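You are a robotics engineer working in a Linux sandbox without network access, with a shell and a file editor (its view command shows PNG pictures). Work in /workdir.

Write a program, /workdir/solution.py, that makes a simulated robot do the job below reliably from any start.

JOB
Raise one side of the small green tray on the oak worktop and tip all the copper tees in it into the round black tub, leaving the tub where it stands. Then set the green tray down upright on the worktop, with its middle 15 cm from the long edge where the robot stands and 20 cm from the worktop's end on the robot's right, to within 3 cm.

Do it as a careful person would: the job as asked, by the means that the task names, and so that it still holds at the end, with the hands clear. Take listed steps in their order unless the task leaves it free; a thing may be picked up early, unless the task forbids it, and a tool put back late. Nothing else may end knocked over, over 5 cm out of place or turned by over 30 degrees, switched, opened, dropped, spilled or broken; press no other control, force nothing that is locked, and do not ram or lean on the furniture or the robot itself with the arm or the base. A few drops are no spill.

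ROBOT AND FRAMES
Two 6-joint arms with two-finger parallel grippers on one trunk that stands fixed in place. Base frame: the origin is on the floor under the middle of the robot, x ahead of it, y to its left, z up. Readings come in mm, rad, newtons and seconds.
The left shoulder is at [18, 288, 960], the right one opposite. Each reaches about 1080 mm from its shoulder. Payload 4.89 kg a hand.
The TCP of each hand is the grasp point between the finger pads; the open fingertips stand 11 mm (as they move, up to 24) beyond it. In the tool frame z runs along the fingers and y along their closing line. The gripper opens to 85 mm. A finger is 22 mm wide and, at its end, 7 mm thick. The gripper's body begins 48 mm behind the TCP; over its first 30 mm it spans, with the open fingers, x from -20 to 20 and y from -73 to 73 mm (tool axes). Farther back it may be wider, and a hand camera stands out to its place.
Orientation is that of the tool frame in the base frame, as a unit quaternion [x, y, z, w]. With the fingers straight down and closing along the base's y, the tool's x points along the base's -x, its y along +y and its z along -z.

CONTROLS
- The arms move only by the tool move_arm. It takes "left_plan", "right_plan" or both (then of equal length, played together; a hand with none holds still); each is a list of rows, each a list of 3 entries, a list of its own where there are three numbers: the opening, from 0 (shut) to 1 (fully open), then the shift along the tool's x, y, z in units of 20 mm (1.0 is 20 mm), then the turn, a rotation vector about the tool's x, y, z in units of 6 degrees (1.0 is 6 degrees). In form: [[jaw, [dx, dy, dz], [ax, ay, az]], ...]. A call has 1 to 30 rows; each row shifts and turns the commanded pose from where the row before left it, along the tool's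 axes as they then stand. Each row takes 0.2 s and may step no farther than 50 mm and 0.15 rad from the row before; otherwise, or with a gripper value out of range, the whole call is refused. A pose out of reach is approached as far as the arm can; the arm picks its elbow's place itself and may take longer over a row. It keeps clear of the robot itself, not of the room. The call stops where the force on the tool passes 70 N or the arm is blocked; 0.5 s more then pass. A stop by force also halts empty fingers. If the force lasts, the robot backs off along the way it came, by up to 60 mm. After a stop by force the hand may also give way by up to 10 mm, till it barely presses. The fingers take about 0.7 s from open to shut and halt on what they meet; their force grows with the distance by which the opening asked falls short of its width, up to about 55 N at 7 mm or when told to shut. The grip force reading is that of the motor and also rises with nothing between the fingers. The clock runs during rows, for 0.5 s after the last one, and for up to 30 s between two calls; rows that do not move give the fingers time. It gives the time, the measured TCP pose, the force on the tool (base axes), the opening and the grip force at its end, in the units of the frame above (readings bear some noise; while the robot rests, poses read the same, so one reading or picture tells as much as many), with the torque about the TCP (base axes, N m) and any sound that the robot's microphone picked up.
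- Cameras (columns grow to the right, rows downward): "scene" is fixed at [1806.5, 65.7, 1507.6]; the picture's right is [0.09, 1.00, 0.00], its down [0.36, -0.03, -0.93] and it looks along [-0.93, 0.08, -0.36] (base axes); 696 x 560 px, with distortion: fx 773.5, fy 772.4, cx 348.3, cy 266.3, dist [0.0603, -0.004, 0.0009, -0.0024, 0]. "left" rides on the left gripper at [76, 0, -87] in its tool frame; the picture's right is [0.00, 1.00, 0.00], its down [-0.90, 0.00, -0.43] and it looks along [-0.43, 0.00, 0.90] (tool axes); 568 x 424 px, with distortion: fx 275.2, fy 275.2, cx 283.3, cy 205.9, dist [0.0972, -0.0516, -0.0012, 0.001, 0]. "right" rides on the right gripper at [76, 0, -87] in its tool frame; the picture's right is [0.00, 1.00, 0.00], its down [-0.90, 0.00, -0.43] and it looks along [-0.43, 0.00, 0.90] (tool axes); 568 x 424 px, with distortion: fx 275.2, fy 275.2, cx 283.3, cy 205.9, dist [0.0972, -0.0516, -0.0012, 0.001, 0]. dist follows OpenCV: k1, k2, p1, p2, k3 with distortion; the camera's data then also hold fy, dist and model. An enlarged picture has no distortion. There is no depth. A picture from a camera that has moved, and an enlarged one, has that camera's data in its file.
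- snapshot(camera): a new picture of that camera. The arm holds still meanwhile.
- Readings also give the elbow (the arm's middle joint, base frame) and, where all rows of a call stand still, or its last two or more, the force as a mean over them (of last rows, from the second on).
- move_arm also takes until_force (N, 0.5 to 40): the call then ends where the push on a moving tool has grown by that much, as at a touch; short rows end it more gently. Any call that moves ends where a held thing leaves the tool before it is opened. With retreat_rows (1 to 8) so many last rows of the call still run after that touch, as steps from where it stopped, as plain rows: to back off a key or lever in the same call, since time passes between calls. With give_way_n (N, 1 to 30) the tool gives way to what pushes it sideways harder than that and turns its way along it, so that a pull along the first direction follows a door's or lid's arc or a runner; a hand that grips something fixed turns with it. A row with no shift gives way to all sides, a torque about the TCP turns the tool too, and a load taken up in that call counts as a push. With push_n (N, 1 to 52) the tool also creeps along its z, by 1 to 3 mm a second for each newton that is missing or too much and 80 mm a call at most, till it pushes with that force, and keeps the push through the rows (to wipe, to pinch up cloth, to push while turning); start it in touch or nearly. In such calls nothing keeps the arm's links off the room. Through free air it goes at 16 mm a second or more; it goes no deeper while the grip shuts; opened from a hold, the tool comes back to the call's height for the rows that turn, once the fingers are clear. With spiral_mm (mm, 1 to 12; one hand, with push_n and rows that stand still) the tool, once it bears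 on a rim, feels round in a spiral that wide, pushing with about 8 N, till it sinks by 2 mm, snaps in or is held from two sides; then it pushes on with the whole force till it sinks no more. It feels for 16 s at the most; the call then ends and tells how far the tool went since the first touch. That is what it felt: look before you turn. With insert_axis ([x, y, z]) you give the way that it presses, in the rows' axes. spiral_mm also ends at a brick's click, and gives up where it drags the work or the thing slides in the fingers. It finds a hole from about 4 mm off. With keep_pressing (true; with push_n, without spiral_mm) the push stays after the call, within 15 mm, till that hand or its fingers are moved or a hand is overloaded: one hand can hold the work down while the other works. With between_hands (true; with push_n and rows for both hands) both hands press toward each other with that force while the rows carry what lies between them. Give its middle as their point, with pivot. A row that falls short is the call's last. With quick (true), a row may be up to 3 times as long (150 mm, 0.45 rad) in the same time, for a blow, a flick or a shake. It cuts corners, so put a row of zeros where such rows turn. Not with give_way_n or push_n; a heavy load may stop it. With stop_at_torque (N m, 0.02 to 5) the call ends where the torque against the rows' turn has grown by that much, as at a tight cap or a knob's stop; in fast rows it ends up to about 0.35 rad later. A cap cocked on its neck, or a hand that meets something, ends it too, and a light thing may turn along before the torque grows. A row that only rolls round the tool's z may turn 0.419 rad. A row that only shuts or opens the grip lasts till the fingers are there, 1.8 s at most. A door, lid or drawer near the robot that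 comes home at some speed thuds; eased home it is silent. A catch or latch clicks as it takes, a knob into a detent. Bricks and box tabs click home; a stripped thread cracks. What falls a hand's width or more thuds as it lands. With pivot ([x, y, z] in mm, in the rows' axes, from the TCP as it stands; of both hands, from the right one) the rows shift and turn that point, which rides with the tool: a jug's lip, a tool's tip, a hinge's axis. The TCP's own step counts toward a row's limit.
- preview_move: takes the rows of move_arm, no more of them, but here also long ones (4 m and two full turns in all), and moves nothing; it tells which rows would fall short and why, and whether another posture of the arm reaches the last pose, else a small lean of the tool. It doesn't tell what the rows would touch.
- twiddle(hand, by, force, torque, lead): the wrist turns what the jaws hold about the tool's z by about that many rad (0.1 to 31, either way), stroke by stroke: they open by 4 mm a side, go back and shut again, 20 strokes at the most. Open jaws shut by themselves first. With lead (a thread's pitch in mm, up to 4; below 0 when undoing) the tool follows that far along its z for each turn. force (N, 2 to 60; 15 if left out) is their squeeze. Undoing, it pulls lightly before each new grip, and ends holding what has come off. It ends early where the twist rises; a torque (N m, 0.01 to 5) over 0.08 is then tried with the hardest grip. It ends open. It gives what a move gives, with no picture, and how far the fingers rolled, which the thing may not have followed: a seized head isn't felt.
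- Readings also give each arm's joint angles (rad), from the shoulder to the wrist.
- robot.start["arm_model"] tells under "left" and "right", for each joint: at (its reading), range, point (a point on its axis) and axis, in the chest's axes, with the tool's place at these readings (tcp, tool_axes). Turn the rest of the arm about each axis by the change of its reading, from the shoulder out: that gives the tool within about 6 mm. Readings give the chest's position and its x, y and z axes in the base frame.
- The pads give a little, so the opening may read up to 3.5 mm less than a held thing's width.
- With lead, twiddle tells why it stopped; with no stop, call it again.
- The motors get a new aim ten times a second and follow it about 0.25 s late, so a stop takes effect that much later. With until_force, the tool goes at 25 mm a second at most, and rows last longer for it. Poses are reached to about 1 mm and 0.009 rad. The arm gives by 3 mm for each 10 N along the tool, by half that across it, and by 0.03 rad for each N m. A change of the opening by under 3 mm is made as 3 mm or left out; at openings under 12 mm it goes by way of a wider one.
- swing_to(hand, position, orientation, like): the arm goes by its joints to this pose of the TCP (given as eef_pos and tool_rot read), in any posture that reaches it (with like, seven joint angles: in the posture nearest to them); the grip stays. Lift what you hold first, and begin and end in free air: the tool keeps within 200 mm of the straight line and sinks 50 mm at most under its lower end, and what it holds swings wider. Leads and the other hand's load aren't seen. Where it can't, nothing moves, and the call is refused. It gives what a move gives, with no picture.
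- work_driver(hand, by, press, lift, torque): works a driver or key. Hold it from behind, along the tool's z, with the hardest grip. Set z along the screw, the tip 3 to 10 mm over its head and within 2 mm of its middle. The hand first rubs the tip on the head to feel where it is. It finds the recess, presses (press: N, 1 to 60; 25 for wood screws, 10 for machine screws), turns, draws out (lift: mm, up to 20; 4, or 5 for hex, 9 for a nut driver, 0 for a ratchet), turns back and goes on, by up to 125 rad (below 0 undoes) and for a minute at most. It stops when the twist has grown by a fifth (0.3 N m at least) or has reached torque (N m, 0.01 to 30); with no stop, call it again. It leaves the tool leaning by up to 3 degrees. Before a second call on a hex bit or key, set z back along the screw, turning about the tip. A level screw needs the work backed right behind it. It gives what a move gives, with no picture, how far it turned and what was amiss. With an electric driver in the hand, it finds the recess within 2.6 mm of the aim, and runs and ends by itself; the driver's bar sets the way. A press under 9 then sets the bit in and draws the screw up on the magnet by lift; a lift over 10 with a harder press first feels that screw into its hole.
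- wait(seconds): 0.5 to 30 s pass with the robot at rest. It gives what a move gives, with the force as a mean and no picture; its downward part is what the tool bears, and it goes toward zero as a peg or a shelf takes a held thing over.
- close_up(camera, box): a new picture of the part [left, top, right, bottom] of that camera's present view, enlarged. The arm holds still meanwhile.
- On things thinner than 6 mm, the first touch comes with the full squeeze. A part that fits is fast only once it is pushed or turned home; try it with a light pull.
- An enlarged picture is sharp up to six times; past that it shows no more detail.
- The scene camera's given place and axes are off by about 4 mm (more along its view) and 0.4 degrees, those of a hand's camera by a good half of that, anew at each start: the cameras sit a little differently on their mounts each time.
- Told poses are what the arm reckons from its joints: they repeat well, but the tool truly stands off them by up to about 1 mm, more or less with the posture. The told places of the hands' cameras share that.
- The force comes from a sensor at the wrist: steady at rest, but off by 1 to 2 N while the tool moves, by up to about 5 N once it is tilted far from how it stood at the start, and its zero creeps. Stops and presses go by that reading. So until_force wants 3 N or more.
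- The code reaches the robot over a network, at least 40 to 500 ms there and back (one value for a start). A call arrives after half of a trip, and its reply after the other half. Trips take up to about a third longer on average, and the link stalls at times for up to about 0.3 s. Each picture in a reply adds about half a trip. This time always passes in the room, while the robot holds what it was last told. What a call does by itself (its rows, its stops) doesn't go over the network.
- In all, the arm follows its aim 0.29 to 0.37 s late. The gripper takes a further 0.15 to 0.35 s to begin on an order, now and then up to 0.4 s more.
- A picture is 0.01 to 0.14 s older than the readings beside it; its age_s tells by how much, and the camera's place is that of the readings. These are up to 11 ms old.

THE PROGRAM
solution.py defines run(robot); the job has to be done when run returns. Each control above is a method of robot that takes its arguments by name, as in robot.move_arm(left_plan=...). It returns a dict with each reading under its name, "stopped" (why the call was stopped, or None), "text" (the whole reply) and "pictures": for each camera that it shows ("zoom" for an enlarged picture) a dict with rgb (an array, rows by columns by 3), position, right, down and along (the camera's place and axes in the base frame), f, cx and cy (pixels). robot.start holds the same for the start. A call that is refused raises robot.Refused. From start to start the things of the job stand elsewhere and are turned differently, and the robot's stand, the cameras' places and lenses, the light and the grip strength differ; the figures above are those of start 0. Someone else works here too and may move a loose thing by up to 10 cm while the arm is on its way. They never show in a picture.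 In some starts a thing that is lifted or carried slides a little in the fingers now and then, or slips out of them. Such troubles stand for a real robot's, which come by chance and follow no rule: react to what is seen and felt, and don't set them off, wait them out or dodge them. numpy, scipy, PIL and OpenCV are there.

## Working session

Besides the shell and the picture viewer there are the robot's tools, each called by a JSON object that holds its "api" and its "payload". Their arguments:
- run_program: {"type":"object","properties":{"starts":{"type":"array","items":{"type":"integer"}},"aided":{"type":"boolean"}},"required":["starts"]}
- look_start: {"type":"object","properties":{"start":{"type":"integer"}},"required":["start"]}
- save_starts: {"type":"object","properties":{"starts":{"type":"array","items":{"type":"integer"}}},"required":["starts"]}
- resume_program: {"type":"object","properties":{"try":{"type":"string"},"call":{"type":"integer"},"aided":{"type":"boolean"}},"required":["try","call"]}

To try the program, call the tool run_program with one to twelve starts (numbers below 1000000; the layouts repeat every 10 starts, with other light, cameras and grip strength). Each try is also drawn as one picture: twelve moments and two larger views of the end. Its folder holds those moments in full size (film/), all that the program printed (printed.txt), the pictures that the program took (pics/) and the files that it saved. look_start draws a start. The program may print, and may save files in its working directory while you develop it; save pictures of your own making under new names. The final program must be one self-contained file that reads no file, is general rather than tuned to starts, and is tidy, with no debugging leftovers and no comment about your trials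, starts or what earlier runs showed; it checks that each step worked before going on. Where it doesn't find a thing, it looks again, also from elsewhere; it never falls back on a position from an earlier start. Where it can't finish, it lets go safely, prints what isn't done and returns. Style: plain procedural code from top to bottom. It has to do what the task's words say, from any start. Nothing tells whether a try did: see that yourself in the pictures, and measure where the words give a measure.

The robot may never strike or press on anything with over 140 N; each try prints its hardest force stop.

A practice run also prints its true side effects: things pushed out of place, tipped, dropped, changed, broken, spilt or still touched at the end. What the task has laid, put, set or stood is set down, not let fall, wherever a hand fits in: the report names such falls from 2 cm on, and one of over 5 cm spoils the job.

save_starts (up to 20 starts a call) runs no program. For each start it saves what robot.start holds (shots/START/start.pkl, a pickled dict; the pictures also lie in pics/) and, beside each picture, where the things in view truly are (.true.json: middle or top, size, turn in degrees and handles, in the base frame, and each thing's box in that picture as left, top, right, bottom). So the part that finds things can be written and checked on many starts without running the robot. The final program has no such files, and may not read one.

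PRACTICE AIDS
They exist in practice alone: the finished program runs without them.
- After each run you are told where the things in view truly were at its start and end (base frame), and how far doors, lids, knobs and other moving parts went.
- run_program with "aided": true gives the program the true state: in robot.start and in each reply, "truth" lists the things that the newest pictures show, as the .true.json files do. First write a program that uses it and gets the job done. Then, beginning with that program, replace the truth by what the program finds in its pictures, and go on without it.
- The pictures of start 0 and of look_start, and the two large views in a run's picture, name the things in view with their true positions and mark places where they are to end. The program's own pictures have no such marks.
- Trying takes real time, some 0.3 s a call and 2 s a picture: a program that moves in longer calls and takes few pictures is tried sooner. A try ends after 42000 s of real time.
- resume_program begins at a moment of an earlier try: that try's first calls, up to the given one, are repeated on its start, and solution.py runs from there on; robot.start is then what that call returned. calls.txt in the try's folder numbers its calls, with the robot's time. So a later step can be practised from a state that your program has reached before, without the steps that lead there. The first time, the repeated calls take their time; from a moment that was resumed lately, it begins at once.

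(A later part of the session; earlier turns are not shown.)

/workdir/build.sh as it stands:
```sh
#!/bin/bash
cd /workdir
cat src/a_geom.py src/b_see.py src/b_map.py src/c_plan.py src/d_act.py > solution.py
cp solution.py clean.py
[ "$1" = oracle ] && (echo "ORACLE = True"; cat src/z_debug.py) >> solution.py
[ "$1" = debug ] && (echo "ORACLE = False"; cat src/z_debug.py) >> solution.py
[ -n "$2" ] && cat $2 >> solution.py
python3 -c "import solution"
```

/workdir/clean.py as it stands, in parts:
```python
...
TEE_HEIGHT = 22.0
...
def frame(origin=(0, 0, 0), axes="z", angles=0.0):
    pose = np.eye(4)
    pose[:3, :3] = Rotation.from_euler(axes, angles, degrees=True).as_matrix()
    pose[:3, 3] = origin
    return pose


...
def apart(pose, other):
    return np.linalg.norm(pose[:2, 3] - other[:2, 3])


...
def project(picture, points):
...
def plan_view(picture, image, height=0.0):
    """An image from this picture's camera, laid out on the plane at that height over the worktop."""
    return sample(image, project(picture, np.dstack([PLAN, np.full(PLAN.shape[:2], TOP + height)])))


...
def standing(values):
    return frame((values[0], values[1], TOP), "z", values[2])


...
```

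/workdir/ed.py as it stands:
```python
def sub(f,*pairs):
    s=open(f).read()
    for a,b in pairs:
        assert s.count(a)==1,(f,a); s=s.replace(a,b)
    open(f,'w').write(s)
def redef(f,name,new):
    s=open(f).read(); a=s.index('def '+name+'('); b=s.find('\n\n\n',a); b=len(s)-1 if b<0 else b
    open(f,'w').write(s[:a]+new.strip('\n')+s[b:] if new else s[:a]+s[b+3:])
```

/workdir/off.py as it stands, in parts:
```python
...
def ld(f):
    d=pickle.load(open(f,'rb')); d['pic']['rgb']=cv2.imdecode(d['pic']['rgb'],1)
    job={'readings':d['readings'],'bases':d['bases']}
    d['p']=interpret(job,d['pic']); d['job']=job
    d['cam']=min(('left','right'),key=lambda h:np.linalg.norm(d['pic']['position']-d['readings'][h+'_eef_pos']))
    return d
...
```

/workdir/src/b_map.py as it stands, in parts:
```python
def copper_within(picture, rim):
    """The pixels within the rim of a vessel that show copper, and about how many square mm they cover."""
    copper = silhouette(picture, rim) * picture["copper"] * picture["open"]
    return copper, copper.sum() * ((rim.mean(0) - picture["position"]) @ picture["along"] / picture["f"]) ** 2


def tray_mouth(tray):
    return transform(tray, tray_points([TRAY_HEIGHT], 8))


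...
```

{"api": "run_program", "payload": {"starts": [110,111,112,113,114,115,116,117,118,119]}}

```text
start 110: the program ran to its end; ended at 84 s after 43 calls; force stops 0; side effects: none; picture: runs/014_start110/film.png
truly, at the start (base frame, mm): tees tray middle [709.0, 250.0, 860.0], turned 90.0 degrees; mixing tub middle [696.0, -29.0, 878.0], turned 79.0 degrees; copper tee middle [668.0, 214.0, 852.0], turned 86.0 degrees; copper tee middle [706.0, 217.0, 852.0], turned 90.0 degrees; copper tee middle [670.0, 268.0, 852.0], turned 91.0 degrees; copper tee middle [709.0, 271.0, 852.0], turned 90.0 degrees; oak worktop top [830.0, 150.0, 840.0], turned 90.0 degrees
truly, at the end (base frame, mm): tees tray middle [680.0, -250.0, 860.0], turned -90.0 degrees; mixing tub middle [687.0, -28.0, 878.0], turned 78.0 degrees; copper tee middle [638.0, -16.0, 853.0], turned -119.0 degrees; copper tee middle [645.0, 3.0, 872.0], turned 171.0 degrees; copper tee middle [690.0, -64.0, 853.0], turned 174.0 degrees; copper tee middle [680.0, 0.0, 853.0], turned -53.0 degrees; oak worktop top [830.0, 150.0, 840.0], turned 90.0 degrees; try square middle [730.0, -340.0, 846.0], turned 90.0 degrees; hand extractor switch middle [914.0, 260.0, 914.0], turned to -0.0 degrees (shut 0.0, open 40.0)
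truly, parts that move: hand extractor switch turns from 0 (shut) to 40 (open) degrees: -0 at the start, -0 to -0 on the way, -0 at the end; seam puller knob turns from 0 (shut) to 360 (open) degrees: 0 at the start, 0 to 0 on the way, 0 at the end; sealant gun trigger turns from 0 (shut) to 22 (open) degrees: -0 at the start, -0 to -0 on the way, -0 at the end
Done: the tees are in the tub.
Done: the empty tray stands at its place.

start 111: the program ran to its end; ended at 100 s after 55 calls; force stops 0; side effects: none; picture: runs/014_start111/film.png
truly, at the start (base frame, mm): tees tray middle [576.0, 300.0, 860.0], turned 90.0 degrees; mixing tub middle [600.0, 65.0, 878.0], turned 89.0 degrees; copper tee middle [535.0, 264.0, 852.0], turned 86.0 degrees; copper tee middle [573.0, 267.0, 852.0], turned 90.0 degrees; copper tee middle [537.0, 318.0, 852.0], turned 91.0 degrees; copper tee middle [576.0, 321.0, 852.0], turned 90.0 degrees; oak worktop top [780.0, 200.0, 840.0], turned 90.0 degrees; fresh sealant cartridge middle [736.0, -4.0, 864.0], turned 90.0 degrees
truly, at the end (base frame, mm): tees tray middle [628.0, -203.0, 860.0], turned -95.0 degrees; mixing tub middle [597.0, 66.0, 878.0], turned 88.0 degrees; copper tee middle [558.0, 102.0, 853.0], turned -158.0 degrees; copper tee middle [602.0, 114.0, 868.0], turned -142.0 degrees; copper tee middle [542.0, 34.0, 861.0], turned 28.0 degrees; copper tee middle [573.0, 73.0, 853.0], turned -24.0 degrees; oak worktop top [780.0, 200.0, 840.0], turned 90.0 degrees; try square middle [630.0, -302.0, 846.0], turned 90.0 degrees; hand extractor switch middle [864.0, 310.0, 914.0], turned to -0.0 degrees (shut 0.0, open 40.0); fresh sealant cartridge middle [736.0, -4.0, 864.0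], turned 90.0 degrees; loaded sealant cartridge middle [856.0, 46.0, 868.0], turned 90.0 degrees
truly, parts that move: hand extractor switch turns from 0 (shut) to 40 (open) degrees: -0 at the start, -0 to -0 on the way, -0 at the end; sealant gun trigger turns from 0 (shut) to 22 (open) degrees: -0 at the start, -0 to -0 on the way, -0 at the end
Done: the tees are in the tub.
Done: the empty tray stands at its place.

start 112: the program ran to its end; ended at 74 s after 43 calls; force stops 0; side effects: none; picture: runs/014_start112/film.png
truly, at the start (base frame, mm): tees tray middle [620.0, 221.0, 860.0], turned 90.0 degrees; mixing tub middle [572.0, -16.0, 878.0], turned -128.0 degrees; copper tee middle [579.0, 185.0, 852.0], turned 86.0 degrees; copper tee middle [617.0, 188.0, 852.0], turned 90.0 degrees; copper tee middle [581.0, 239.0, 852.0], turned 91.0 degrees; copper tee middle [620.0, 242.0, 852.0], turned 90.0 degrees; oak worktop top [780.0, 150.0, 840.0], turned 90.0 degrees; try square middle [641.0, -369.0, 846.0], turned 90.0 degrees
truly, at the end (base frame, mm): tees tray middle [627.0, -250.0, 860.0], turned 90.0 degrees; mixing tub middle [565.0, -14.0, 878.0], turned -127.0 degrees; copper tee middle [553.0, -5.0, 870.0], turned -85.0 degrees; copper tee middle [551.0, -40.0, 861.0], turned 79.0 degrees; copper tee middle [526.0, 2.0, 853.0], turned 179.0 degrees; copper tee middle [514.0, -53.0, 860.0], turned -57.0 degrees; oak worktop top [780.0, 150.0, 840.0], turned 90.0 degrees; try square middle [641.0, -369.0, 846.0], turned 90.0 degrees; hand extractor switch middle [864.0, 260.0, 914.0], turned to -0.0 degrees (shut 0.0, open 40.0); fresh sealant cartridge middle [780.0, -83.0, 864.0], turned 90.0 degrees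; hand extractor middle [928.0, 371.0, 871.0], turned 90.0 degrees
truly, parts that move: hand extractor switch turns from 0 (shut) to 40 (open) degrees: -0 at the start, -0 to -0 on the way, -0 at the end; sealant gun trigger turns from 0 (shut) to 22 (open) degrees: -0 at the start, -0 to -0 on the way, -0 at the end
Done: the tees are in the tub.
Done: the empty tray stands at its place.

start 113: the program ran to its end; ended at 148 s after 76 calls; force stops 0; side effects: none; picture: runs/014_start113/film.png
truly, at the start (base frame, mm): tees tray middle [670.0, 150.0, 860.0], turned 90.0 degrees; mixing tub middle [648.0, -71.0, 878.0], turned -70.0 degrees; copper tee middle [629.0, 114.0, 852.0], turned 86.0 degrees; copper tee middle [667.0, 118.0, 852.0], turned 90.0 degrees; copper tee middle [631.0, 168.0, 852.0], turned 91.0 degrees; copper tee middle [670.0, 171.0, 852.0], turned 90.0 degrees; oak worktop top [830.0, 100.0, 840.0], turned 90.0 degrees
truly, at the end (base frame, mm): tees tray middle [680.0, -301.0, 860.0], turned 90.0 degrees; mixing tub middle [642.0, -69.0, 878.0], turned -69.0 degrees; copper tee middle [670.0, -46.0, 853.0], turned 148.0 degrees; copper tee middle [589.0, -73.0, 860.0], turned 121.0 degrees; copper tee middle [613.0, -55.0, 860.0], turned -30.0 degrees; copper tee middle [602.0, -112.0, 853.0], turned -33.0 degrees; oak worktop top [830.0, 100.0, 840.0], turned 90.0 degrees; try square middle [691.0, -440.0, 846.0], turned 90.0 degrees; hand extractor switch middle [914.0, 210.0, 914.0], turned to -0.0 degrees (shut 0.0, open 40.0); fresh sealant cartridge middle [830.0, -154.0, 864.0], turned 90.0 degrees
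truly, parts that move: hand extractor switch turns from 0 (shut) to 40 (open) degrees: -0 at the start, -0 to -0 on the way, -0 at the end; sealant gun trigger turns from 0 (shut) to 22 (open) degrees: -0 at the start, -0 to -0 on the way, -0 at the end
Done: the tees are in the tub.
Done: the empty tray stands at its place.

start 114: the program ran to its end; ended at 90 s after 55 calls; force stops 0; side effects: none; picture: runs/014_start114/film.png
truly, at the start (base frame, mm): tees tray middle [584.0, 250.0, 860.0], turned 90.0 degrees; mixing tub middle [583.0, -23.0, 878.0], turned 7.0 degrees; copper tee middle [543.0, 214.0, 852.0], turned 86.0 degrees; copper tee middle [581.0, 217.0, 852.0], turned 90.0 degrees; copper tee middle [545.0, 268.0, 852.0], turned 91.0 degrees; copper tee middle [584.0, 271.0, 852.0], turned 90.0 degrees; oak worktop top [780.0, 150.0, 840.0], turned 90.0 degrees; try square middle [605.0, -340.0, 846.0], turned 90.0 degrees; fresh sealant cartridge middle [744.0, -54.0, 864.0], turned 90.0 degrees
truly, at the end (base frame, mm): tees tray middle [625.0, -254.0, 860.0], turned -90.0 degrees; mixing tub middle [570.0, -23.0, 878.0], turned 4.0 degrees; copper tee middle [512.0, -27.0, 853.0], turned -83.0 degrees; copper tee middle [551.0, 39.0, 860.0], turned 13.0 degrees; copper tee middle [529.0, -65.0, 862.0], turned 149.0 degrees; copper tee middle [549.0, -3.0, 860.0], turned 116.0 degrees; oak worktop top [780.0, 150.0, 840.0], turned 90.0 degrees; try square middle [634.0, -351.0, 846.0], turned 90.0 degrees; hand extractor switch middle [864.0, 260.0, 914.0], turned to -0.0 degrees (shut 0.0, open 40.0); fresh sealant cartridge middle [744.0, -54.0, 864.0], turned 90.0 degrees; hand extractor middle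 [928.0, 371.0, 871.0], turned 90.0 degrees; loaded sealant cartridge middle [864.0, -4.0, 868.0], turned 90.0 degrees
truly, parts that move: hand extractor switch turns from 0 (shut) to 40 (open) degrees: -0 at the start, -0 to -0 on the way, -0 at the end; sealant gun trigger turns from 0 (shut) to 22 (open) degrees: -0 at the start, -0 to -0 on the way, -0 at the end; seam puller knob turns from 0 (shut) to 360 (open) degrees: 0 at the start, 0 to 0 on the way, 0 at the end
Done: the tees are in the tub.
Done: the empty tray stands at its place.

start 115: the program ran to its end; ended at 89 s after 43 calls; force stops 0; side effects: none; picture: runs/014_start115/film.png
truly, at the start (base frame, mm): tees tray middle [670.0, 240.0, 860.0], turned 90.0 degrees; mixing tub middle [616.0, -14.0, 878.0], turned 76.0 degrees; copper tee middle [629.0, 204.0, 852.0], turned 86.0 degrees; copper tee middle [667.0, 207.0, 852.0], turned 90.0 degrees; copper tee middle [631.0, 258.0, 852.0], turned 91.0 degrees; copper tee middle [670.0, 261.0, 852.0], turned 90.0 degrees; oak worktop top [830.0, 100.0, 840.0], turned 90.0 degrees; try square middle [691.0, -350.0, 846.0], turned 90.0 degrees
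truly, at the end (base frame, mm): tees tray middle [680.0, -301.0, 860.0], turned -90.0 degrees; mixing tub middle [608.0, -10.0, 878.0], turned 75.0 degrees; copper tee middle [591.0, 5.0, 853.0], turned 154.0 degrees; copper tee middle [592.0, 47.0, 853.0], turned -164.0 degrees; copper tee middle [571.0, -44.0, 853.0], turned 47.0 degrees; copper tee middle [547.0, 17.0, 860.0], turned -116.0 degrees; oak worktop top [830.0, 100.0, 840.0], turned 90.0 degrees; try square middle [691.0, -350.0, 846.0], turned 90.0 degrees; hand extractor switch middle [914.0, 210.0, 914.0], turned to -0.0 degrees (shut 0.0, open 40.0)
truly, parts that move: hand extractor switch turns from 0 (shut) to 40 (open) degrees: -0 at the start, -0 to -0 on the way, -0 at the end; seam puller knob turns from 0 (shut) to 360 (open) degrees: 0 at the start, 0 to 0 on the way, 0 at the end; sealant gun trigger turns from 0 (shut) to 22 (open) degrees: -0 at the start, -0 to -0 on the way, -0 at the end
Done: the tees are in the tub.
Done: the empty tray stands at its place.

start 116: the program ran to its end; ended at 69 s after 43 calls; force stops 0; side effects: none; picture: runs/014_start116/film.png
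truly, at the start (base frame, mm): tees tray middle [656.0, 250.0, 860.0], turned 90.0 degrees; mixing tub middle [593.0, 12.0, 878.0], turned -82.0 degrees; copper tee middle [615.0, 214.0, 852.0], turned 86.0 degrees; copper tee middle [653.0, 218.0, 852.0], turned 90.0 degrees; copper tee middle [617.0, 268.0, 852.0], turned 91.0 degrees; copper tee middle [656.0, 271.0, 852.0], turned 90.0 degrees; oak worktop top [780.0, 150.0, 840.0], turned 90.0 degrees
truly, at the end (base frame, mm): tees tray middle [629.0, -249.0, 860.0], turned -100.0 degrees; mixing tub middle [587.0, 15.0, 878.0], turned -83.0 degrees; copper tee middle [591.0, 55.0, 853.0], turned -25.0 degrees; copper tee middle [555.0, 68.0, 860.0], turned -148.0 degrees; copper tee middle [528.0, 1.0, 853.0], turned 144.0 degrees; copper tee middle [566.0, 20.0, 869.0], turned -127.0 degrees; oak worktop top [780.0, 150.0, 840.0], turned 90.0 degrees; try square middle [677.0, -340.0, 846.0], turned 90.0 degrees; hand extractor switch middle [864.0, 260.0, 914.0], turned to -0.0 degrees (shut 0.0, open 40.0); hand extractor middle [928.0, 371.0, 871.0], turned 90.0 degrees
truly, parts that move: hand extractor switch turns from 0 (shut) to 40 (open) degrees: -0 at the start, -0 to -0 on the way, -0 at the end; seam puller knob turns from 0 (shut) to 360 (open) degrees: 0 at the start, 0 to 0 on the way, 0 at the end; sealant gun trigger turns from 0 (shut) to 22 (open) degrees: -0 at the start, -0 to -0 on the way, -0 at the end
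Done: the tees are in the tub.
Done: the empty tray stands at its place.

start 117: the program ran to its end; ended at 68 s after 43 calls; force stops 0; side effects: none; picture: runs/014_start117/film.png
truly, at the start (base frame, mm): tees tray middle [620.0, 198.0, 860.0], turned 90.0 degrees; mixing tub middle [598.0, -32.0, 878.0], turned -82.0 degrees; copper tee middle [579.0, 162.0, 852.0], turned 86.0 degrees; copper tee middle [617.0, 166.0, 852.0], turned 90.0 degrees; copper tee middle [581.0, 216.0, 852.0], turned 91.0 degrees; copper tee middle [620.0, 219.0, 852.0], turned 90.0 degrees; oak worktop top [780.0, 150.0, 840.0], turned 90.0 degrees
truly, at the end (base frame, mm): tees tray middle [635.0, -251.0, 860.0], turned 90.0 degrees; mixing tub middle [590.0, -28.0, 878.0], turned -80.0 degrees; copper tee middle [595.0, 17.0, 853.0], turned -20.0 degrees; copper tee middle [590.0, -25.0, 853.0], turned -37.0 degrees; copper tee middle [549.0, 7.0, 860.0], turned -129.0 degrees; copper tee middle [533.0, -35.0, 853.0], turned 165.0 degrees; oak worktop top [780.0, 150.0, 840.0], turned 90.0 degrees; try square middle [641.0, -392.0, 846.0], turned 90.0 degrees; hand extractor switch middle [864.0, 260.0, 914.0], turned to -0.0 degrees (shut 0.0, open 40.0); fresh sealant cartridge middle [780.0, -106.0, 864.0], turned 90.0 degrees; hand extractor middle [928.0, 371.0, 871.0], turned 90.0 degrees
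truly, parts that move: hand extractor switch turns from 0 (shut) to 40 (open) degrees: -0 at the start, -0 to -0 on the way, -0 at the end; sealant gun trigger turns from 0 (shut) to 22 (open) degrees: -0 at the start, -0 to -0 on the way, -0 at the end
Done: the tees are in the tub.
Done: the empty tray stands at its place.

start 118: the program ran to its end; ended at 97 s after 55 calls; force stops 0; side effects: none; picture: runs/014_start118/film.png
truly, at the start (base frame, mm): tees tray middle [580.0, 300.0, 860.0], turned 90.0 degrees; mixing tub middle [581.0, 6.0, 878.0], turned -81.0 degrees; copper tee middle [539.0, 264.0, 852.0], turned 86.0 degrees; copper tee middle [577.0, 268.0, 852.0], turned 90.0 degrees; copper tee middle [541.0, 318.0, 852.0], turned 91.0 degrees; copper tee middle [580.0, 321.0, 852.0], turned 90.0 degrees; oak worktop top [780.0, 200.0, 840.0], turned 90.0 degrees
truly, at the end (base frame, mm): tees tray middle [625.0, -205.0, 860.0], turned 90.0 degrees; mixing tub middle [573.0, 9.0, 878.0], turned -79.0 degrees; copper tee middle [590.0, 58.0, 860.0], turned -108.0 degrees; copper tee middle [554.0, 14.0, 861.0], turned 23.0 degrees; copper tee middle [541.0, 39.0, 853.0], turned 29.0 degrees; copper tee middle [518.0, 1.0, 860.0], turned 143.0 degrees; oak worktop top [780.0, 200.0, 840.0], turned 90.0 degrees; try square middle [632.0, -305.0, 846.0], turned 90.0 degrees; hand extractor switch middle [864.0, 310.0, 914.0], turned to -0.0 degrees (shut 0.0, open 40.0); fresh sealant cartridge middle [740.0, -4.0, 864.0], turned 90.0 degrees; loaded sealant cartridge middle [860.0, 46.0, 868.0], turned 90.0 degrees
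truly, parts that move: hand extractor switch turns from 0 (shut) to 40 (open) degrees: -0 at the start, -0 to -0 on the way, -0 at the end; sealant gun trigger turns from 0 (shut) to 22 (open) degrees: -0 at the start, -0 to -0 on the way, -0 at the end; seam puller knob turns from 0 (shut) to 360 (open) degrees: 0 at the start, 0 to 0 on the way, 0 at the end
Done: the tees are in the tub.
Done: the empty tray stands at its place.

start 119: the program ran to its end; ended at 67 s after 43 calls; force stops 0; side effects: none; picture: runs/014_start119/film.png
truly, at the start (base frame, mm): tees tray middle [620.0, 216.0, 860.0], turned 90.0 degrees; mixing tub middle [589.0, -8.0, 878.0], turned 147.0 degrees; copper tee middle [579.0, 180.0, 852.0], turned 86.0 degrees; copper tee middle [617.0, 183.0, 852.0], turned 90.0 degrees; copper tee middle [581.0, 234.0, 852.0], turned 91.0 degrees; copper tee middle [620.0, 237.0, 852.0], turned 90.0 degrees; oak worktop top [780.0, 150.0, 840.0], turned 90.0 degrees; try square middle [641.0, -374.0, 846.0], turned 90.0 degrees; fresh sealant cartridge middle [780.0, -88.0, 864.0], turned 90.0 degrees
truly, at the end (base frame, mm): tees tray middle [631.0, -254.0, 860.0], turned -95.0 degrees; mixing tub middle [584.0, -7.0, 878.0], turned 146.0 degrees; copper tee middle [632.0, -5.0, 853.0], turned 20.0 degrees; copper tee middle [552.0, 41.0, 853.0], turned -153.0 degrees; copper tee middle [544.0, -36.0, 853.0], turned 110.0 degrees; copper tee middle [540.0, 13.0, 870.0], turned -147.0 degrees; oak worktop top [780.0, 150.0, 840.0], turned 90.0 degrees; try square middle [641.0, -374.0, 846.0], turned 90.0 degrees; hand extractor switch middle [864.0, 260.0, 914.0], turned to -0.0 degrees (shut 0.0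, open 40.0); fresh sealant cartridge middle [780.0, -88.0, 864.0], turned 90.0 degrees; hand extractor middle [928.0, 371.0, 871.0], turned 90.0 degrees
truly, parts that move: hand extractor switch turns from 0 (shut) to 40 (open) degrees: -0 at the start, -0 to -0 on the way, -0 at the end; sealant gun trigger turns from 0 (shut) to 22 (open) degrees: -0 at the start, -0 to -0 on the way, -0 at the end
Done: the tees are in the tub.
Done: the empty tray stands at its place.
```

```bash
cd /workdir && cat > sm.sh <<'EOF'
#!/bin/bash
# summary of debug logs: ./sm.sh 014
for d in runs/$1_start*/; do echo -n "${d: -4:3} "; grep -E "check_grip|^==|left the tool|leant|blocked|out of reach|grip none" $d/log.txt | sed -E 's/check_grip \[ *([-0-9.]+) +[-0-9.]+ +([-0-9.]+) *\] lean ([-0-9]+).*/\2/; s/^  mv.*(stopped.{0,60}).*/[\1]/; s/== //; s/ (True|None)//' | tr '\n' ' '; grep -E "force on the tool changed" $d/log.txt | tail -1 | sed -E 's/.*left [0-9]+ \[[-0-9.]+, [-0-9.]+, ([0-9.]+)\].*/ final \1/' | tr '\n' ' '; echo; done
EOF
chmod +x sm.sh; ./sm.sh 014; grep -vE "plan_p|fit |find_tees" runs/014_start113/log.txt | sed -n 14,62p | cut -c1-150
```

```text
110 pick_up 31. 31.7 pour 31.7 41.3 35.8 37.9 set_down  final 884.3 
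111 nudge_square pick_up 31.3 31.5 pour 31.5 29.7 32.8 35. set_down  final 877.6 
112 pick_up 27.6 29.3 pour 29.2 33. 29.8 32.6 set_down  final 880.9 
113 pick_up 28.3 27.9 pour 27.9 32.2 29.7 33.1 set_down pick_up 30.5 pour 30.5 29.6 29.9 32.1 set_down  final 879.0 
114 nudge_square pick_up 28.8 29.5 pour 29.4 30. 30.5 30.9 set_down  final 877.9 
115 pick_up 36.2 35.4 pour 35.4 38.2 36.9 37.4 set_down  final 879.5 
116 pick_up 29. 29.2 pour 29.2 26.7 29.3 29.7 set_down  final 879.6 
117 pick_up 30.6 31.2 pour 31.1 30.6 31.7 32.6 set_down  final 880.3 
118 nudge_square pick_up 29.3 33.1 pour 33.1 39.8 37.7 43.8 set_down  final 887.1 
119 pick_up 31.4 31.9 pour 32. 30.4 32.5 34.7 set_down  final 877.6 
find_tub 8 (647.4 -69.6 840.0 h-360.0) None
  mv 23.4 left 11 [731.4, 151.3, 870.7] F [-0.1, -0.7, 0.3] open 20.0 0.1  
  mv 25.1 left 1 [731.3, 151.3, 870.6] F [-0.6, -0.8, 0.6] open 2.4 31.1  
  mv 27.6 left 7 [731.5, 150.5, 971.0] F [-0.5, -0.4, -2.4] open 2.4 31.1  
== pick_up True
  mv 33.7 left 24 [670.9, -146.1, 1027.2] F [0.5, -0.1, -1.9] open 2.4 31.9  
check_grip [ 0.1 63.1 28.3] lean 47.3 centre [ 698.3  -88.9 1021.8] tilt 50.3 None
find_tub 10 (647.6 -69.3 840.0 h-360.0) None
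  mv 39.3 left 14 [638.7, -132.8, 971.3] F [0.2, 0.3, -1.4] open 2.4 31.7  
  mv 46.4 left 30 [602.1, -120.3, 980.7] F [0.4, 0.1, -0.6] open 2.4 31.3  
  mv 50.5 left 15 [586.7, -114.7, 997.4] F [0.1, -0.2, -0.1] open 2.4 31.1  
  mv 55.7 left 20 [672.1, -144.7, 1022.2] F [-0.2, -0.1, -0.8] open 2.4 31.1  
check_grip [ 0.2 63.1 27.9] lean 47.3 centre [ 699.2  -87.3 1017.4] tilt 49.8 None
find_tub 12 (641.0 -67.7 840.0 h-360.0) None
   copper 0
== pour True
check_grip [ 0.2 63.1 27.9] lean 47.3 centre [ 699.2  -87.3 1017.5] tilt 49.8 None
  mv 63.3 left 17 [644.5, -125.9, 1020.1] F [0.1, -0.4, -1.3] open 2.4 31.7  
check_grip [-3.2 63.1 32.2] lean 47.5 centre [ 591.9  -90.2 1009.9] tilt 49.9 None
  mv 69.7 left 19 [743.1, -296.8, 972.5] F [-0.2, -0.5, -1.0] open 2.4 31.4  
check_grip [ 2.6 63.1 29.7] lean 44.5 centre [ 680.  -295.   962.6] tilt 2.8 None
  mv 73.1 left 5 [743.9, -302.7, 902.2] F [-0.3, -0.8, -0.7] open 2.4 31.7  
check_grip [ 2.9 63.2 33.1] lean 42.1 centre [ 680.7 -300.2  889.3] tilt 2.6 None
  mv 76.1 left 2 [743.4, -302.8, 882.8] F [-0.2, -1.2, -0.9] open 2.4 31.5  
  mv 78.4 left 14 [743.7, -303.3, 876.6] F [-0.3, -0.5, 0.3] open 2.4 31.5 stopped in row 6 (left hand): the force on the tool changed by as much as w
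  mv 80.0 left 1 [743.5, -303.4, 876.5] F [-0.3, -0.9, 0.4] open 12.8 0.1  
== set_down None
  mv 82.2 left 5 [742.4, -303.0, 1000.3] F [-0.1, -0.7, 0.2] open 12.8 0.1  
  mv 85.7 left 12 [631.9, 160.4, 1189.7] F [-0.1, -0.3, 0.1] open 84.8 0.1  
  mv 87.6 right 4 [610.2, -360.3, 1190.0] F [0.1, -0.2, -0.5] open 85.2 0.2  
find_tub 22 (639.8 -68.8 840.0 h-360.0) None
find_tray 22 (680.1 -305.8 840.0 h-89.7) None
   copper 174
   copper 0
find_bar [[770.0, -370.0], [770.0, -504.0]] None
  mv 91.5 right 4 [715.0, -449.7, 1169.6] F [1.1, 0.3, 0.2] open 85.2 0.0  
plan_grip (680.1 -305.8 840.0 h-89.7) [  0.   -63.75  31.  ] lean 40 dt 2.4
  mv 98.3 left 12 [616.6, -306.0, 985.0] F [-0.3, -0.5, 0.1] open 19.6 0.0  
find_tub 25 None None
  mv 101.3 left 2 [614.9, -304.8, 919.0] F [-0.3, -1.0, 0.4] open 19.6 0.2  
find_tub 27 (640.7 -69.0 840.0 h-360.0) None
  mv 106.0 left 11 [611.5, -306.1, 871.2] F [-0.1, -1.2, 0.2] open 19.6 0.1  
  mv 107.9 left 1 [611.5, -306.1, 871.3] F [0.0, -1.1, 0.7] open 2.4 31.4  
  mv 110.2 left 6 [611.3, -305.5, 971.1] F [-0.2, -0.6, -1.6] open 2.4 31.9  
== pick_up True
  mv 116.0 left 23 [672.9, 2.7, 1024.2] F [0.4, -0.3, -1.0] open 2.4 31.0  
check_grip [  2.7 -64.2  30.5] lean 40.7 centre [ 693.6  -58.8 1019.9] tilt 51.2 None
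find_tub 29 (640.8 -66.5 840.0 h-360.0) None
   copper 28
```

```bash
cd /workdir && cat off.py; grep -E "find_tees" runs/01[134]*/log.txt | awk '{print $2}' | sort -n | tr '\n' ' '; echo; grep -h -B1 -A1 -E "== pour" runs/01[134]*/log.txt | grep copper | awk '{print $2}' | sort -n | tr '\n' ' '
```

```text
import sys,glob,pickle,re
from dev import mont
exec(open('clean.py').read())
def ld(f):
    d=pickle.load(open(f,'rb')); d['pic']['rgb']=cv2.imdecode(d['pic']['rgb'],1)
    job={'readings':d['readings'],'bases':d['bases']}
    d['p']=interpret(job,d['pic']); d['job']=job
    d['cam']=min(('left','right'),key=lambda h:np.linalg.norm(d['pic']['position']-d['readings'][h+'_eef_pos']))
    return d
def show(p):
    m=np.dstack([p['brown'],p['green'],p['black']])*255+p['bare'][...,None]*110
    return np.uint8(np.clip(m,0,255)*(0.4+0.6*p['open'][...,None]))
0 0 0 0 0 0 0 0 0 0 0 0 0 0 0 0 0 0 0 0 0 0 0 0 0 0 0 0 0 60 228 3424 3440 4192 4248 4252 4300 4304 4372 4396 4404 4408 4436 4444 4456 4468 4472 4500 4508 4584 4588 4656 4656 4660 4664 4676 4676 4684 4692 4700 4724 4724 4740 4768 4772 4788 4812 4816 4832 4844 4872 4872 4904 4928 5516 
0 0 0 0 0 0 0 0 0 0 0 0 0 0 0 0 0 0 0 0 0 0 0 0 0 0 0 28 
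```

```bash
cd /workdir && python3 - <<'EOF'
exec(open("off.py").read())
from PIL import Image
out=[]
for n in (21,22):
    d=ld("runs/014_start113/p%02d.pkl"%n); p=d['p']; tray=standing((680.1,-305.8,-89.7))
    rgb=p['rgb'].copy(); m,a=copper_within(p,tray_mouth(tray)); print(d['cam'],a)
    pix=project(p,tray_mouth(tray)); c=pix.mean(0).astype(int)
    v=rgb.copy(); v[m>0]=(255,0,255)
    cv2.polylines(v,[cv2.convexHull(np.int32(pix))],True,(255,255,0),1)
    both=[np.pad(x,((100,100),(100,100),(0,0)))[max(c[1],0)+20:max(c[1],0)+180,max(c[0],0)+20:max(c[0],0)+180] for x in (rgb,v)]
    out+= [cv2.resize(b,(400,400),interpolation=cv2.INTER_NEAREST) for b in both]
Image.fromarray(np.hstack(out)).save("v_a.png")
EOF
```

```text
left 176.8524991858111
right 0.0
```

View /workdir/v_a.png

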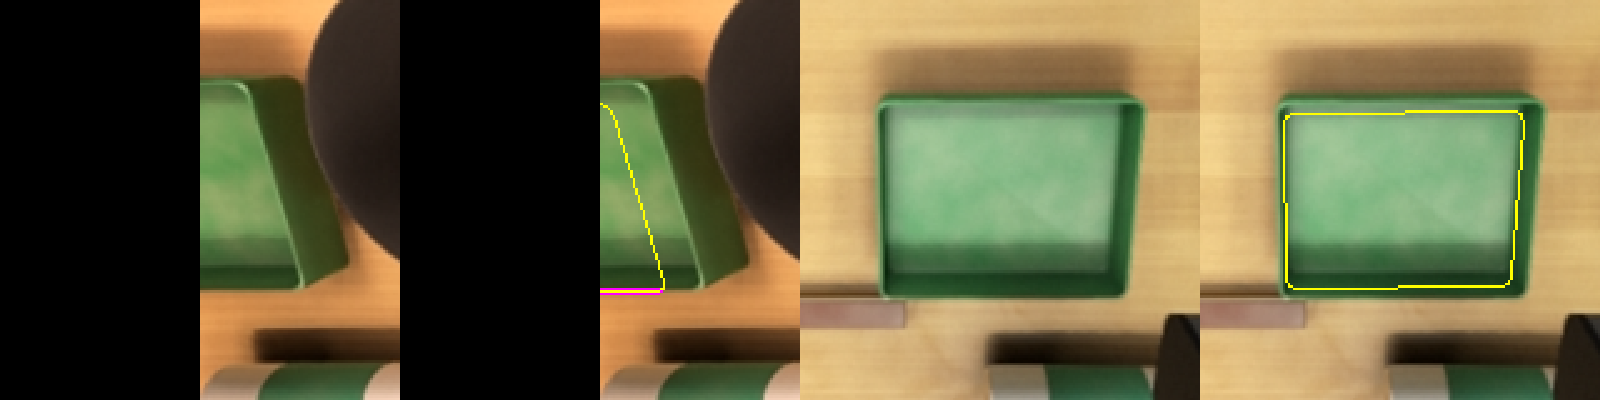

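```bash
cd /workdir && python3 - <<'EOF'
from ed import *
redef("src/b_map.py","find_tees",'''
def find_tees(pictures, tray):
    """The cells of the plan view in which copper shows inside the standing tray, for the nearest camera."""
    picture = min(pictures, key=lambda picture: apart(frame(picture["position"]), tray))
    copper = plan_view(picture, copper_within(picture, tray_mouth(tray))[0], TEE_HEIGHT / 2)
    return cv2.morphologyEx(np.uint8(copper > 0.5), cv2.MORPH_OPEN, np.ones((3, 3))) > 0
''')
EOF
./build.sh debug
```

```text
(no output)
```

{"api": "run_program", "payload": {"starts": [120,121,122,123,124,125,126,127,128,129]}}

```text
start 120: the program ran to its end; ended at 67 s after 43 calls; force stops 0; side effects: none; picture: runs/015_start120/film.png
truly, at the start (base frame, mm): tees tray middle [709.0, 250.0, 860.0], turned 90.0 degrees; mixing tub middle [696.0, -29.0, 878.0], turned 79.0 degrees; copper tee middle [668.0, 214.0, 852.0], turned 86.0 degrees; copper tee middle [706.0, 217.0, 852.0], turned 90.0 degrees; copper tee middle [670.0, 268.0, 852.0], turned 91.0 degrees; copper tee middle [709.0, 271.0, 852.0], turned 90.0 degrees; oak worktop top [830.0, 150.0, 840.0], turned 90.0 degrees
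truly, at the end (base frame, mm): tees tray middle [677.0, -250.0, 860.0], turned -91.0 degrees; mixing tub middle [689.0, -28.0, 878.0], turned 79.0 degrees; copper tee middle [670.0, -33.0, 860.0], turned 57.0 degrees; copper tee middle [634.0, -23.0, 860.0], turned 103.0 degrees; copper tee middle [735.0, -71.0, 868.0], turned -33.0 degrees; copper tee middle [668.0, 18.0, 860.0], turned 48.0 degrees; oak worktop top [830.0, 150.0, 840.0], turned 90.0 degrees; try square middle [730.0, -340.0, 846.0], turned 90.0 degrees; hand extractor switch middle [914.0, 260.0, 914.0], turned to -0.0 degrees (shut 0.0, open 40.0)
truly, parts that move: hand extractor switch turns from 0 (shut) to 40 (open) degrees: -0 at the start, -0 to -0 on the way, -0 at the end; seam puller knob turns from 0 (shut) to 360 (open) degrees: 0 at the start, 0 to 0 on the way, 0 at the end; sealant gun trigger turns from 0 (shut) to 22 (open) degrees: -0 at the start, -0 to -0 on the way, -0 at the end
Done: the tees are in the tub.
Done: the empty tray stands at its place.

start 121: the program ran to its end; ended at 97 s after 55 calls; force stops 0; side effects: none; picture: runs/015_start121/film.png
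truly, at the start (base frame, mm): tees tray middle [576.0, 300.0, 860.0], turned 90.0 degrees; mixing tub middle [600.0, 65.0, 878.0], turned 89.0 degrees; copper tee middle [535.0, 264.0, 852.0], turned 86.0 degrees; copper tee middle [573.0, 267.0, 852.0], turned 90.0 degrees; copper tee middle [537.0, 318.0, 852.0], turned 91.0 degrees; copper tee middle [576.0, 321.0, 852.0], turned 90.0 degrees; oak worktop top [780.0, 200.0, 840.0], turned 90.0 degrees
truly, at the end (base frame, mm): tees tray middle [631.0, -200.0, 860.0], turned -100.0 degrees; mixing tub middle [595.0, 63.0, 878.0], turned 89.0 degrees; copper tee middle [544.0, 40.0, 860.0], turned -29.0 degrees; copper tee middle [538.0, 87.0, 853.0], turned -112.0 degrees; copper tee middle [585.0, 64.0, 861.0], turned -36.0 degrees; copper tee middle [589.0, 122.0, 853.0], turned 7.0 degrees; oak worktop top [780.0, 200.0, 840.0], turned 90.0 degrees; try square middle [628.0, -306.0, 846.0], turned 90.0 degrees; hand extractor switch middle [864.0, 310.0, 914.0], turned to -0.0 degrees (shut 0.0, open 40.0); fresh sealant cartridge middle [736.0, -4.0, 864.0], turned 90.0 degrees; loaded sealant cartridge middle [856.0, 46.0, 868.0], turned 90.0 degrees
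truly, parts that move: hand extractor switch turns from 0 (shut) to 40 (open) degrees: -0 at the start, -0 to -0 on the way, -0 at the end; sealant gun trigger turns from 0 (shut) to 22 (open) degrees: -0 at the start, -0 to -0 on the way, -0 at the end
Done: the tees are in the tub.
Done: the empty tray stands at its place.

start 122: the program ran to its end; ended at 77 s after 43 calls; force stops 0; side effects: none; picture: runs/015_start122/film.png
truly, at the start (base frame, mm): tees tray middle [620.0, 221.0, 860.0], turned 90.0 degrees; mixing tub middle [572.0, -16.0, 878.0], turned -128.0 degrees; copper tee middle [579.0, 185.0, 852.0], turned 86.0 degrees; copper tee middle [617.0, 189.0, 852.0], turned 90.0 degrees; copper tee middle [581.0, 239.0, 852.0], turned 91.0 degrees; copper tee middle [620.0, 242.0, 852.0], turned 90.0 degrees; oak worktop top [780.0, 150.0, 840.0], turned 90.0 degrees
truly, at the end (base frame, mm): tees tray middle [631.0, -252.0, 860.0], turned 90.0 degrees; mixing tub middle [569.0, -14.0, 878.0], turned -128.0 degrees; copper tee middle [589.0, 15.0, 853.0], turned -67.0 degrees; copper tee middle [512.0, -26.0, 853.0], turned -137.0 degrees; copper tee middle [523.0, 24.0, 853.0], turned -131.0 degrees; copper tee middle [553.0, -43.0, 860.0], turned -119.0 degrees; oak worktop top [780.0, 150.0, 840.0], turned 90.0 degrees; try square middle [641.0, -369.0, 846.0], turned 90.0 degrees; hand extractor switch middle [864.0, 260.0, 914.0], turned to -0.0 degrees (shut 0.0, open 40.0); fresh sealant cartridge middle [780.0, -83.0, 864.0], turned 90.0 degrees; hand extractor middle [928.0, 371.0, 871.0], turned 90.0 degrees
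truly, parts that move: hand extractor switch turns from 0 (shut) to 40 (open) degrees: -0 at the start, -0 to -0 on the way, -0 at the end; sealant gun trigger turns from 0 (shut) to 22 (open) degrees: -0 at the start, -0 to -0 on the way, -0 at the end
Done: the tees are in the tub.
Done: the empty tray stands at its place.

start 123: the program ran to its end; ended at 76 s after 43 calls; force stops 0; side effects: none; picture: runs/015_start123/film.png
truly, at the start (base frame, mm): tees tray middle [670.0, 150.0, 860.0], turned 90.0 degrees; mixing tub middle [648.0, -71.0, 878.0], turned -70.0 degrees; copper tee middle [629.0, 114.0, 852.0], turned 86.0 degrees; copper tee middle [667.0, 117.0, 852.0], turned 90.0 degrees; copper tee middle [631.0, 168.0, 852.0], turned 91.0 degrees; copper tee middle [670.0, 171.0, 852.0], turned 90.0 degrees; oak worktop top [830.0, 100.0, 840.0], turned 90.0 degrees
truly, at the end (base frame, mm): tees tray middle [680.0, -303.0, 860.0], turned 90.0 degrees; mixing tub middle [648.0, -68.0, 878.0], turned -71.0 degrees; copper tee middle [648.0, -2.0, 860.0], turned 178.0 degrees; copper tee middle [598.0, -58.0, 853.0], turned -161.0 degrees; copper tee middle [595.0, -25.0, 861.0], turned 45.0 degrees; copper tee middle [664.0, -119.0, 861.0], turned 177.0 degrees; oak worktop top [830.0, 100.0, 840.0], turned 90.0 degrees; try square middle [691.0, -440.0, 846.0], turned 90.0 degrees; hand extractor switch middle [914.0, 210.0, 914.0], turned to -0.0 degrees (shut 0.0, open 40.0); fresh sealant cartridge middle [830.0, -154.0, 864.0], turned 90.0 degrees
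truly, parts that move: hand extractor switch turns from 0 (shut) to 40 (open) degrees: -0 at the start, -0 to -0 on the way, -0 at the end; sealant gun trigger turns from 0 (shut) to 22 (open) degrees: -0 at the start, -0 to -0 on the way, -0 at the end
Done: the tees are in the tub.
Done: the empty tray stands at its place.

start 124: the program ran to its end; ended at 95 s after 55 calls; force stops 0; side effects: none; picture: runs/015_start124/film.png
truly, at the start (base frame, mm): tees tray middle [584.0, 250.0, 860.0], turned 90.0 degrees; mixing tub middle [583.0, -23.0, 878.0], turned 7.0 degrees; copper tee middle [543.0, 214.0, 852.0], turned 86.0 degrees; copper tee middle [581.0, 217.0, 852.0], turned 90.0 degrees; copper tee middle [545.0, 268.0, 852.0], turned 91.0 degrees; copper tee middle [584.0, 271.0, 852.0], turned 90.0 degrees; oak worktop top [780.0, 150.0, 840.0], turned 90.0 degrees; try square middle [605.0, -340.0, 846.0], turned 90.0 degrees; fresh sealant cartridge middle [744.0, -54.0, 864.0], turned 90.0 degrees
truly, at the end (base frame, mm): tees tray middle [630.0, -255.0, 860.0], turned -90.0 degrees; mixing tub middle [570.0, -21.0, 878.0], turned 7.0 degrees; copper tee middle [528.0, -11.0, 853.0], turned 45.0 degrees; copper tee middle [578.0, 38.0, 853.0], turned -146.0 degrees; copper tee middle [540.0, -65.0, 853.0], turned 132.0 degrees; copper tee middle [593.0, 1.0, 861.0], turned 85.0 degrees; oak worktop top [780.0, 150.0, 840.0], turned 90.0 degrees; try square middle [636.0, -355.0, 846.0], turned 90.0 degrees; hand extractor switch middle [864.0, 260.0, 914.0], turned to -0.0 degrees (shut 0.0, open 40.0); fresh sealant cartridge middle [744.0, -54.0, 864.0], turned 90.0 degrees; hand extractor middle [928.0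, 371.0, 871.0], turned 90.0 degrees; loaded sealant cartridge middle [864.0, -4.0, 868.0], turned 90.0 degrees
truly, parts that move: hand extractor switch turns from 0 (shut) to 40 (open) degrees: -0 at the start, -0 to -0 on the way, -0 at the end; sealant gun trigger turns from 0 (shut) to 22 (open) degrees: -0 at the start, -0 to -0 on the way, -0 at the end; seam puller knob turns from 0 (shut) to 360 (open) degrees: 0 at the start, 0 to 0 on the way, 0 at the end
Done: the tees are in the tub.
Done: the empty tray stands at its place.

start 125: the program ran to its end; ended at 73 s after 43 calls; force stops 0; side effects: none; picture: runs/015_start125/film.png
truly, at the start (base frame, mm): tees tray middle [670.0, 240.0, 860.0], turned 90.0 degrees; mixing tub middle [616.0, -14.0, 878.0], turned 76.0 degrees; copper tee middle [629.0, 204.0, 852.0], turned 86.0 degrees; copper tee middle [667.0, 207.0, 852.0], turned 90.0 degrees; copper tee middle [631.0, 258.0, 852.0], turned 91.0 degrees; copper tee middle [670.0, 261.0, 852.0], turned 90.0 degrees; oak worktop top [830.0, 100.0, 840.0], turned 90.0 degrees
truly, at the end (base frame, mm): tees tray middle [681.0, -304.0, 860.0], turned -90.0 degrees; mixing tub middle [612.0, -12.0, 878.0], turned 76.0 degrees; copper tee middle [630.0, 32.0, 861.0], turned 131.0 degrees; copper tee middle [570.0, 29.0, 861.0], turned 1.0 degrees; copper tee middle [617.0, -6.0, 860.0], turned 91.0 degrees; copper tee middle [559.0, 1.0, 853.0], turned -15.0 degrees; oak worktop top [830.0, 100.0, 840.0], turned 90.0 degrees; try square middle [691.0, -350.0, 846.0], turned 90.0 degrees; hand extractor switch middle [914.0, 210.0, 914.0], turned to -0.0 degrees (shut 0.0, open 40.0)
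truly, parts that move: hand extractor switch turns from 0 (shut) to 40 (open) degrees: -0 at the start, -0 to -0 on the way, -0 at the end; seam puller knob turns from 0 (shut) to 360 (open) degrees: 0 at the start, 0 to 0 on the way, 0 at the end; sealant gun trigger turns from 0 (shut) to 22 (open) degrees: -0 at the start, -0 to -0 on the way, -0 at the end
Done: the tees are in the tub.
Done: the empty tray stands at its place.

start 126: the program ran to its end; ended at 78 s after 43 calls; force stops 0; side effects: none; picture: runs/015_start126/film.png
truly, at the start (base frame, mm): tees tray middle [656.0, 250.0, 860.0], turned 90.0 degrees; mixing tub middle [593.0, 12.0, 878.0], turned -82.0 degrees; copper tee middle [615.0, 214.0, 852.0], turned 86.0 degrees; copper tee middle [653.0, 217.0, 852.0], turned 90.0 degrees; copper tee middle [617.0, 268.0, 852.0], turned 91.0 degrees; copper tee middle [656.0, 271.0, 852.0], turned 90.0 degrees; oak worktop top [780.0, 150.0, 840.0], turned 90.0 degrees; try square middle [677.0, -340.0, 846.0], turned 90.0 degrees
truly, at the end (base frame, mm): tees tray middle [631.0, -252.0, 860.0], turned -95.0 degrees; mixing tub middle [590.0, 14.0, 878.0], turned -82.0 degrees; copper tee middle [521.0, 9.0, 861.0], turned -80.0 degrees; copper tee middle [565.0, 66.0, 853.0], turned -149.0 degrees; copper tee middle [568.0, -26.0, 853.0], turned -71.0 degrees; copper tee middle [574.0, 27.0, 853.0], turned -51.0 degrees; oak worktop top [780.0, 150.0, 840.0], turned 90.0 degrees; try square middle [677.0, -340.0, 846.0], turned 90.0 degrees; hand extractor switch middle [864.0, 260.0, 914.0], turned to -0.0 degrees (shut 0.0, open 40.0); hand extractor middle [928.0, 371.0, 871.0], turned 90.0 degrees
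truly, parts that move: hand extractor switch turns from 0 (shut) to 40 (open) degrees: -0 at the start, -0 to -0 on the way, -0 at the end; seam puller knob turns from 0 (shut) to 360 (open) degrees: 0 at the start, 0 to 0 on the way, 0 at the end; sealant gun trigger turns from 0 (shut) to 22 (open) degrees: -0 at the start, -0 to -0 on the way, -0 at the end
Done: the tees are in the tub.
Done: the empty tray stands at its place.

start 127: the program ran to its end; ended at 74 s after 43 calls; force stops 0; side effects: none; picture: runs/015_start127/film.png
truly, at the start (base frame, mm): tees tray middle [620.0, 198.0, 860.0], turned 90.0 degrees; mixing tub middle [598.0, -32.0, 878.0], turned -82.0 degrees; copper tee middle [579.0, 162.0, 852.0], turned 86.0 degrees; copper tee middle [617.0, 166.0, 852.0], turned 90.0 degrees; copper tee middle [581.0, 216.0, 852.0], turned 91.0 degrees; copper tee middle [620.0, 219.0, 852.0], turned 90.0 degrees; oak worktop top [780.0, 150.0, 840.0], turned 90.0 degrees
truly, at the end (base frame, mm): tees tray middle [628.0, -253.0, 860.0], turned 90.0 degrees; mixing tub middle [592.0, -30.0, 878.0], turned -80.0 degrees; copper tee middle [580.0, 15.0, 860.0], turned -31.0 degrees; copper tee middle [548.0, -11.0, 853.0], turned -152.0 degrees; copper tee middle [582.0, -69.0, 860.0], turned 99.0 degrees; copper tee middle [538.0, -46.0, 853.0], turned -62.0 degrees; oak worktop top [780.0, 150.0, 840.0], turned 90.0 degrees; try square middle [641.0, -392.0, 846.0], turned 90.0 degrees; hand extractor switch middle [864.0, 260.0, 914.0], turned to -0.0 degrees (shut 0.0, open 40.0); fresh sealant cartridge middle [780.0, -106.0, 864.0], turned 90.0 degrees; hand extractor middle [928.0, 371.0, 871.0],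 turned 90.0 degrees
truly, parts that move: hand extractor switch turns from 0 (shut) to 40 (open) degrees: -0 at the start, -0 to -0 on the way, -0 at the end; sealant gun trigger turns from 0 (shut) to 22 (open) degrees: -0 at the start, -0 to -0 on the way, -0 at the end
Done: the tees are in the tub.
Done: the empty tray stands at its place.

start 128: the program ran to its end; ended at 88 s after 55 calls; force stops 0; side effects: none; picture: runs/015_start128/film.png
truly, at the start (base frame, mm): tees tray middle [580.0, 300.0, 860.0], turned 90.0 degrees; mixing tub middle [581.0, 6.0, 878.0], turned -81.0 degrees; copper tee middle [539.0, 264.0, 852.0], turned 86.0 degrees; copper tee middle [577.0, 267.0, 852.0], turned 90.0 degrees; copper tee middle [541.0, 318.0, 852.0], turned 91.0 degrees; copper tee middle [580.0, 321.0, 852.0], turned 90.0 degrees; oak worktop top [780.0, 200.0, 840.0], turned 90.0 degrees
truly, at the end (base frame, mm): tees tray middle [619.0, -203.0, 860.0], turned 90.0 degrees; mixing tub middle [580.0, 10.0, 878.0], turned -81.0 degrees; copper tee middle [565.0, 52.0, 853.0], turned -120.0 degrees; copper tee middle [533.0, 55.0, 860.0], turned -129.0 degrees; copper tee middle [536.0, 7.0, 853.0], turned -85.0 degrees; copper tee middle [582.0, -38.0, 853.0], turned -98.0 degrees; oak worktop top [780.0, 200.0, 840.0], turned 90.0 degrees; try square middle [633.0, -303.0, 846.0], turned 90.0 degrees; hand extractor switch middle [864.0, 310.0, 914.0], turned to -0.0 degrees (shut 0.0, open 40.0); fresh sealant cartridge middle [740.0, -4.0, 864.0], turned 90.0 degrees; loaded sealant cartridge middle [860.0, 46.0, 868.0], turned 90.0 degrees
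truly, parts that move: hand extractor switch turns from 0 (shut) to 40 (open) degrees: -0 at the start, -0 to -0 on the way, -0 at the end; sealant gun trigger turns from 0 (shut) to 22 (open) degrees: -0 at the start, -0 to -0 on the way, -0 at the end; seam puller knob turns from 0 (shut) to 360 (open) degrees: 0 at the start, 0 to 0 on the way, 0 at the end
Done: the tees are in the tub.
Done: the empty tray stands at its place.

start 129: the program ran to its end; ended at 84 s after 43 calls; force stops 0; side effects: none; picture: runs/015_start129/film.png
truly, at the start (base frame, mm): tees tray middle [620.0, 216.0, 860.0], turned 90.0 degrees; mixing tub middle [589.0, -8.0, 878.0], turned 147.0 degrees; copper tee middle [579.0, 180.0, 852.0], turned 86.0 degrees; copper tee middle [617.0, 183.0, 852.0], turned 90.0 degrees; copper tee middle [581.0, 234.0, 852.0], turned 91.0 degrees; copper tee middle [620.0, 237.0, 852.0], turned 90.0 degrees; oak worktop top [780.0, 150.0, 840.0], turned 90.0 degrees
truly, at the end (base frame, mm): tees tray middle [628.0, -250.0, 860.0], turned -95.0 degrees; mixing tub middle [584.0, -9.0, 878.0], turned 148.0 degrees; copper tee middle [538.0, -9.0, 860.0], turned -105.0 degrees; copper tee middle [561.0, 39.0, 853.0], turned -179.0 degrees; copper tee middle [566.0, -32.0, 860.0], turned 86.0 degrees; copper tee middle [596.0, 20.0, 853.0], turned -139.0 degrees; oak worktop top [780.0, 150.0, 840.0], turned 90.0 degrees; try square middle [641.0, -374.0, 846.0], turned 90.0 degrees; hand extractor switch middle [864.0, 260.0, 914.0], turned to -0.0 degrees (shut 0.0, open 40.0); fresh sealant cartridge middle [780.0, -88.0, 864.0], turned 90.0 degrees; hand extractor middle [928.0, 371.0, 871.0], turned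 90.0 degrees
truly, parts that move: hand extractor switch turns from 0 (shut) to 40 (open) degrees: -0 at the start, -0 to -0 on the way, -0 at the end; sealant gun trigger turns from 0 (shut) to 22 (open) degrees: -0 at the start, -0 to -0 on the way, -0 at the end
Done: the tees are in the tub.
Done: the empty tray stands at its place.
```

```bash
cd /workdir && ./sm.sh 015
```

```text
120 pick_up 33.4 30.2 pour 30.1 33. 30.7 32.3 set_down  final 882.7 
121 nudge_square pick_up 33.2 32.1 pour 31.9 30.5 32.7 34.1 set_down  final 881.2 
122 pick_up 41.7 47.7 pour 47.7 53.5 47. 50.6 set_down  final 894.3 
123 pick_up 27.1 27.7 pour 27.5 30.1 29. 32.2 set_down  final 877.5 
124 nudge_square pick_up 32. 32.4 pour 32.4 33.6 33.2 35.1 set_down  final 880.2 
125 pick_up 39.3 43.3 pour 43.3 45. 44.3 51. set_down  final 890.2 
126 pick_up 36.5 37.1 pour 37.1 35.4 34.5 35.5 set_down  final 880.9 
127 pick_up 34.1 35.1 pour 35. 38.9 39. 40.4 set_down  final 882.7 
128 nudge_square pick_up 25.1 25.3 pour 25.1 29.4 27.1 28.3 set_down  final 877.0 
129 pick_up 28.9 29.6 pour 29.6 28.9 29.2 31.9 set_down  final 878.1 
```

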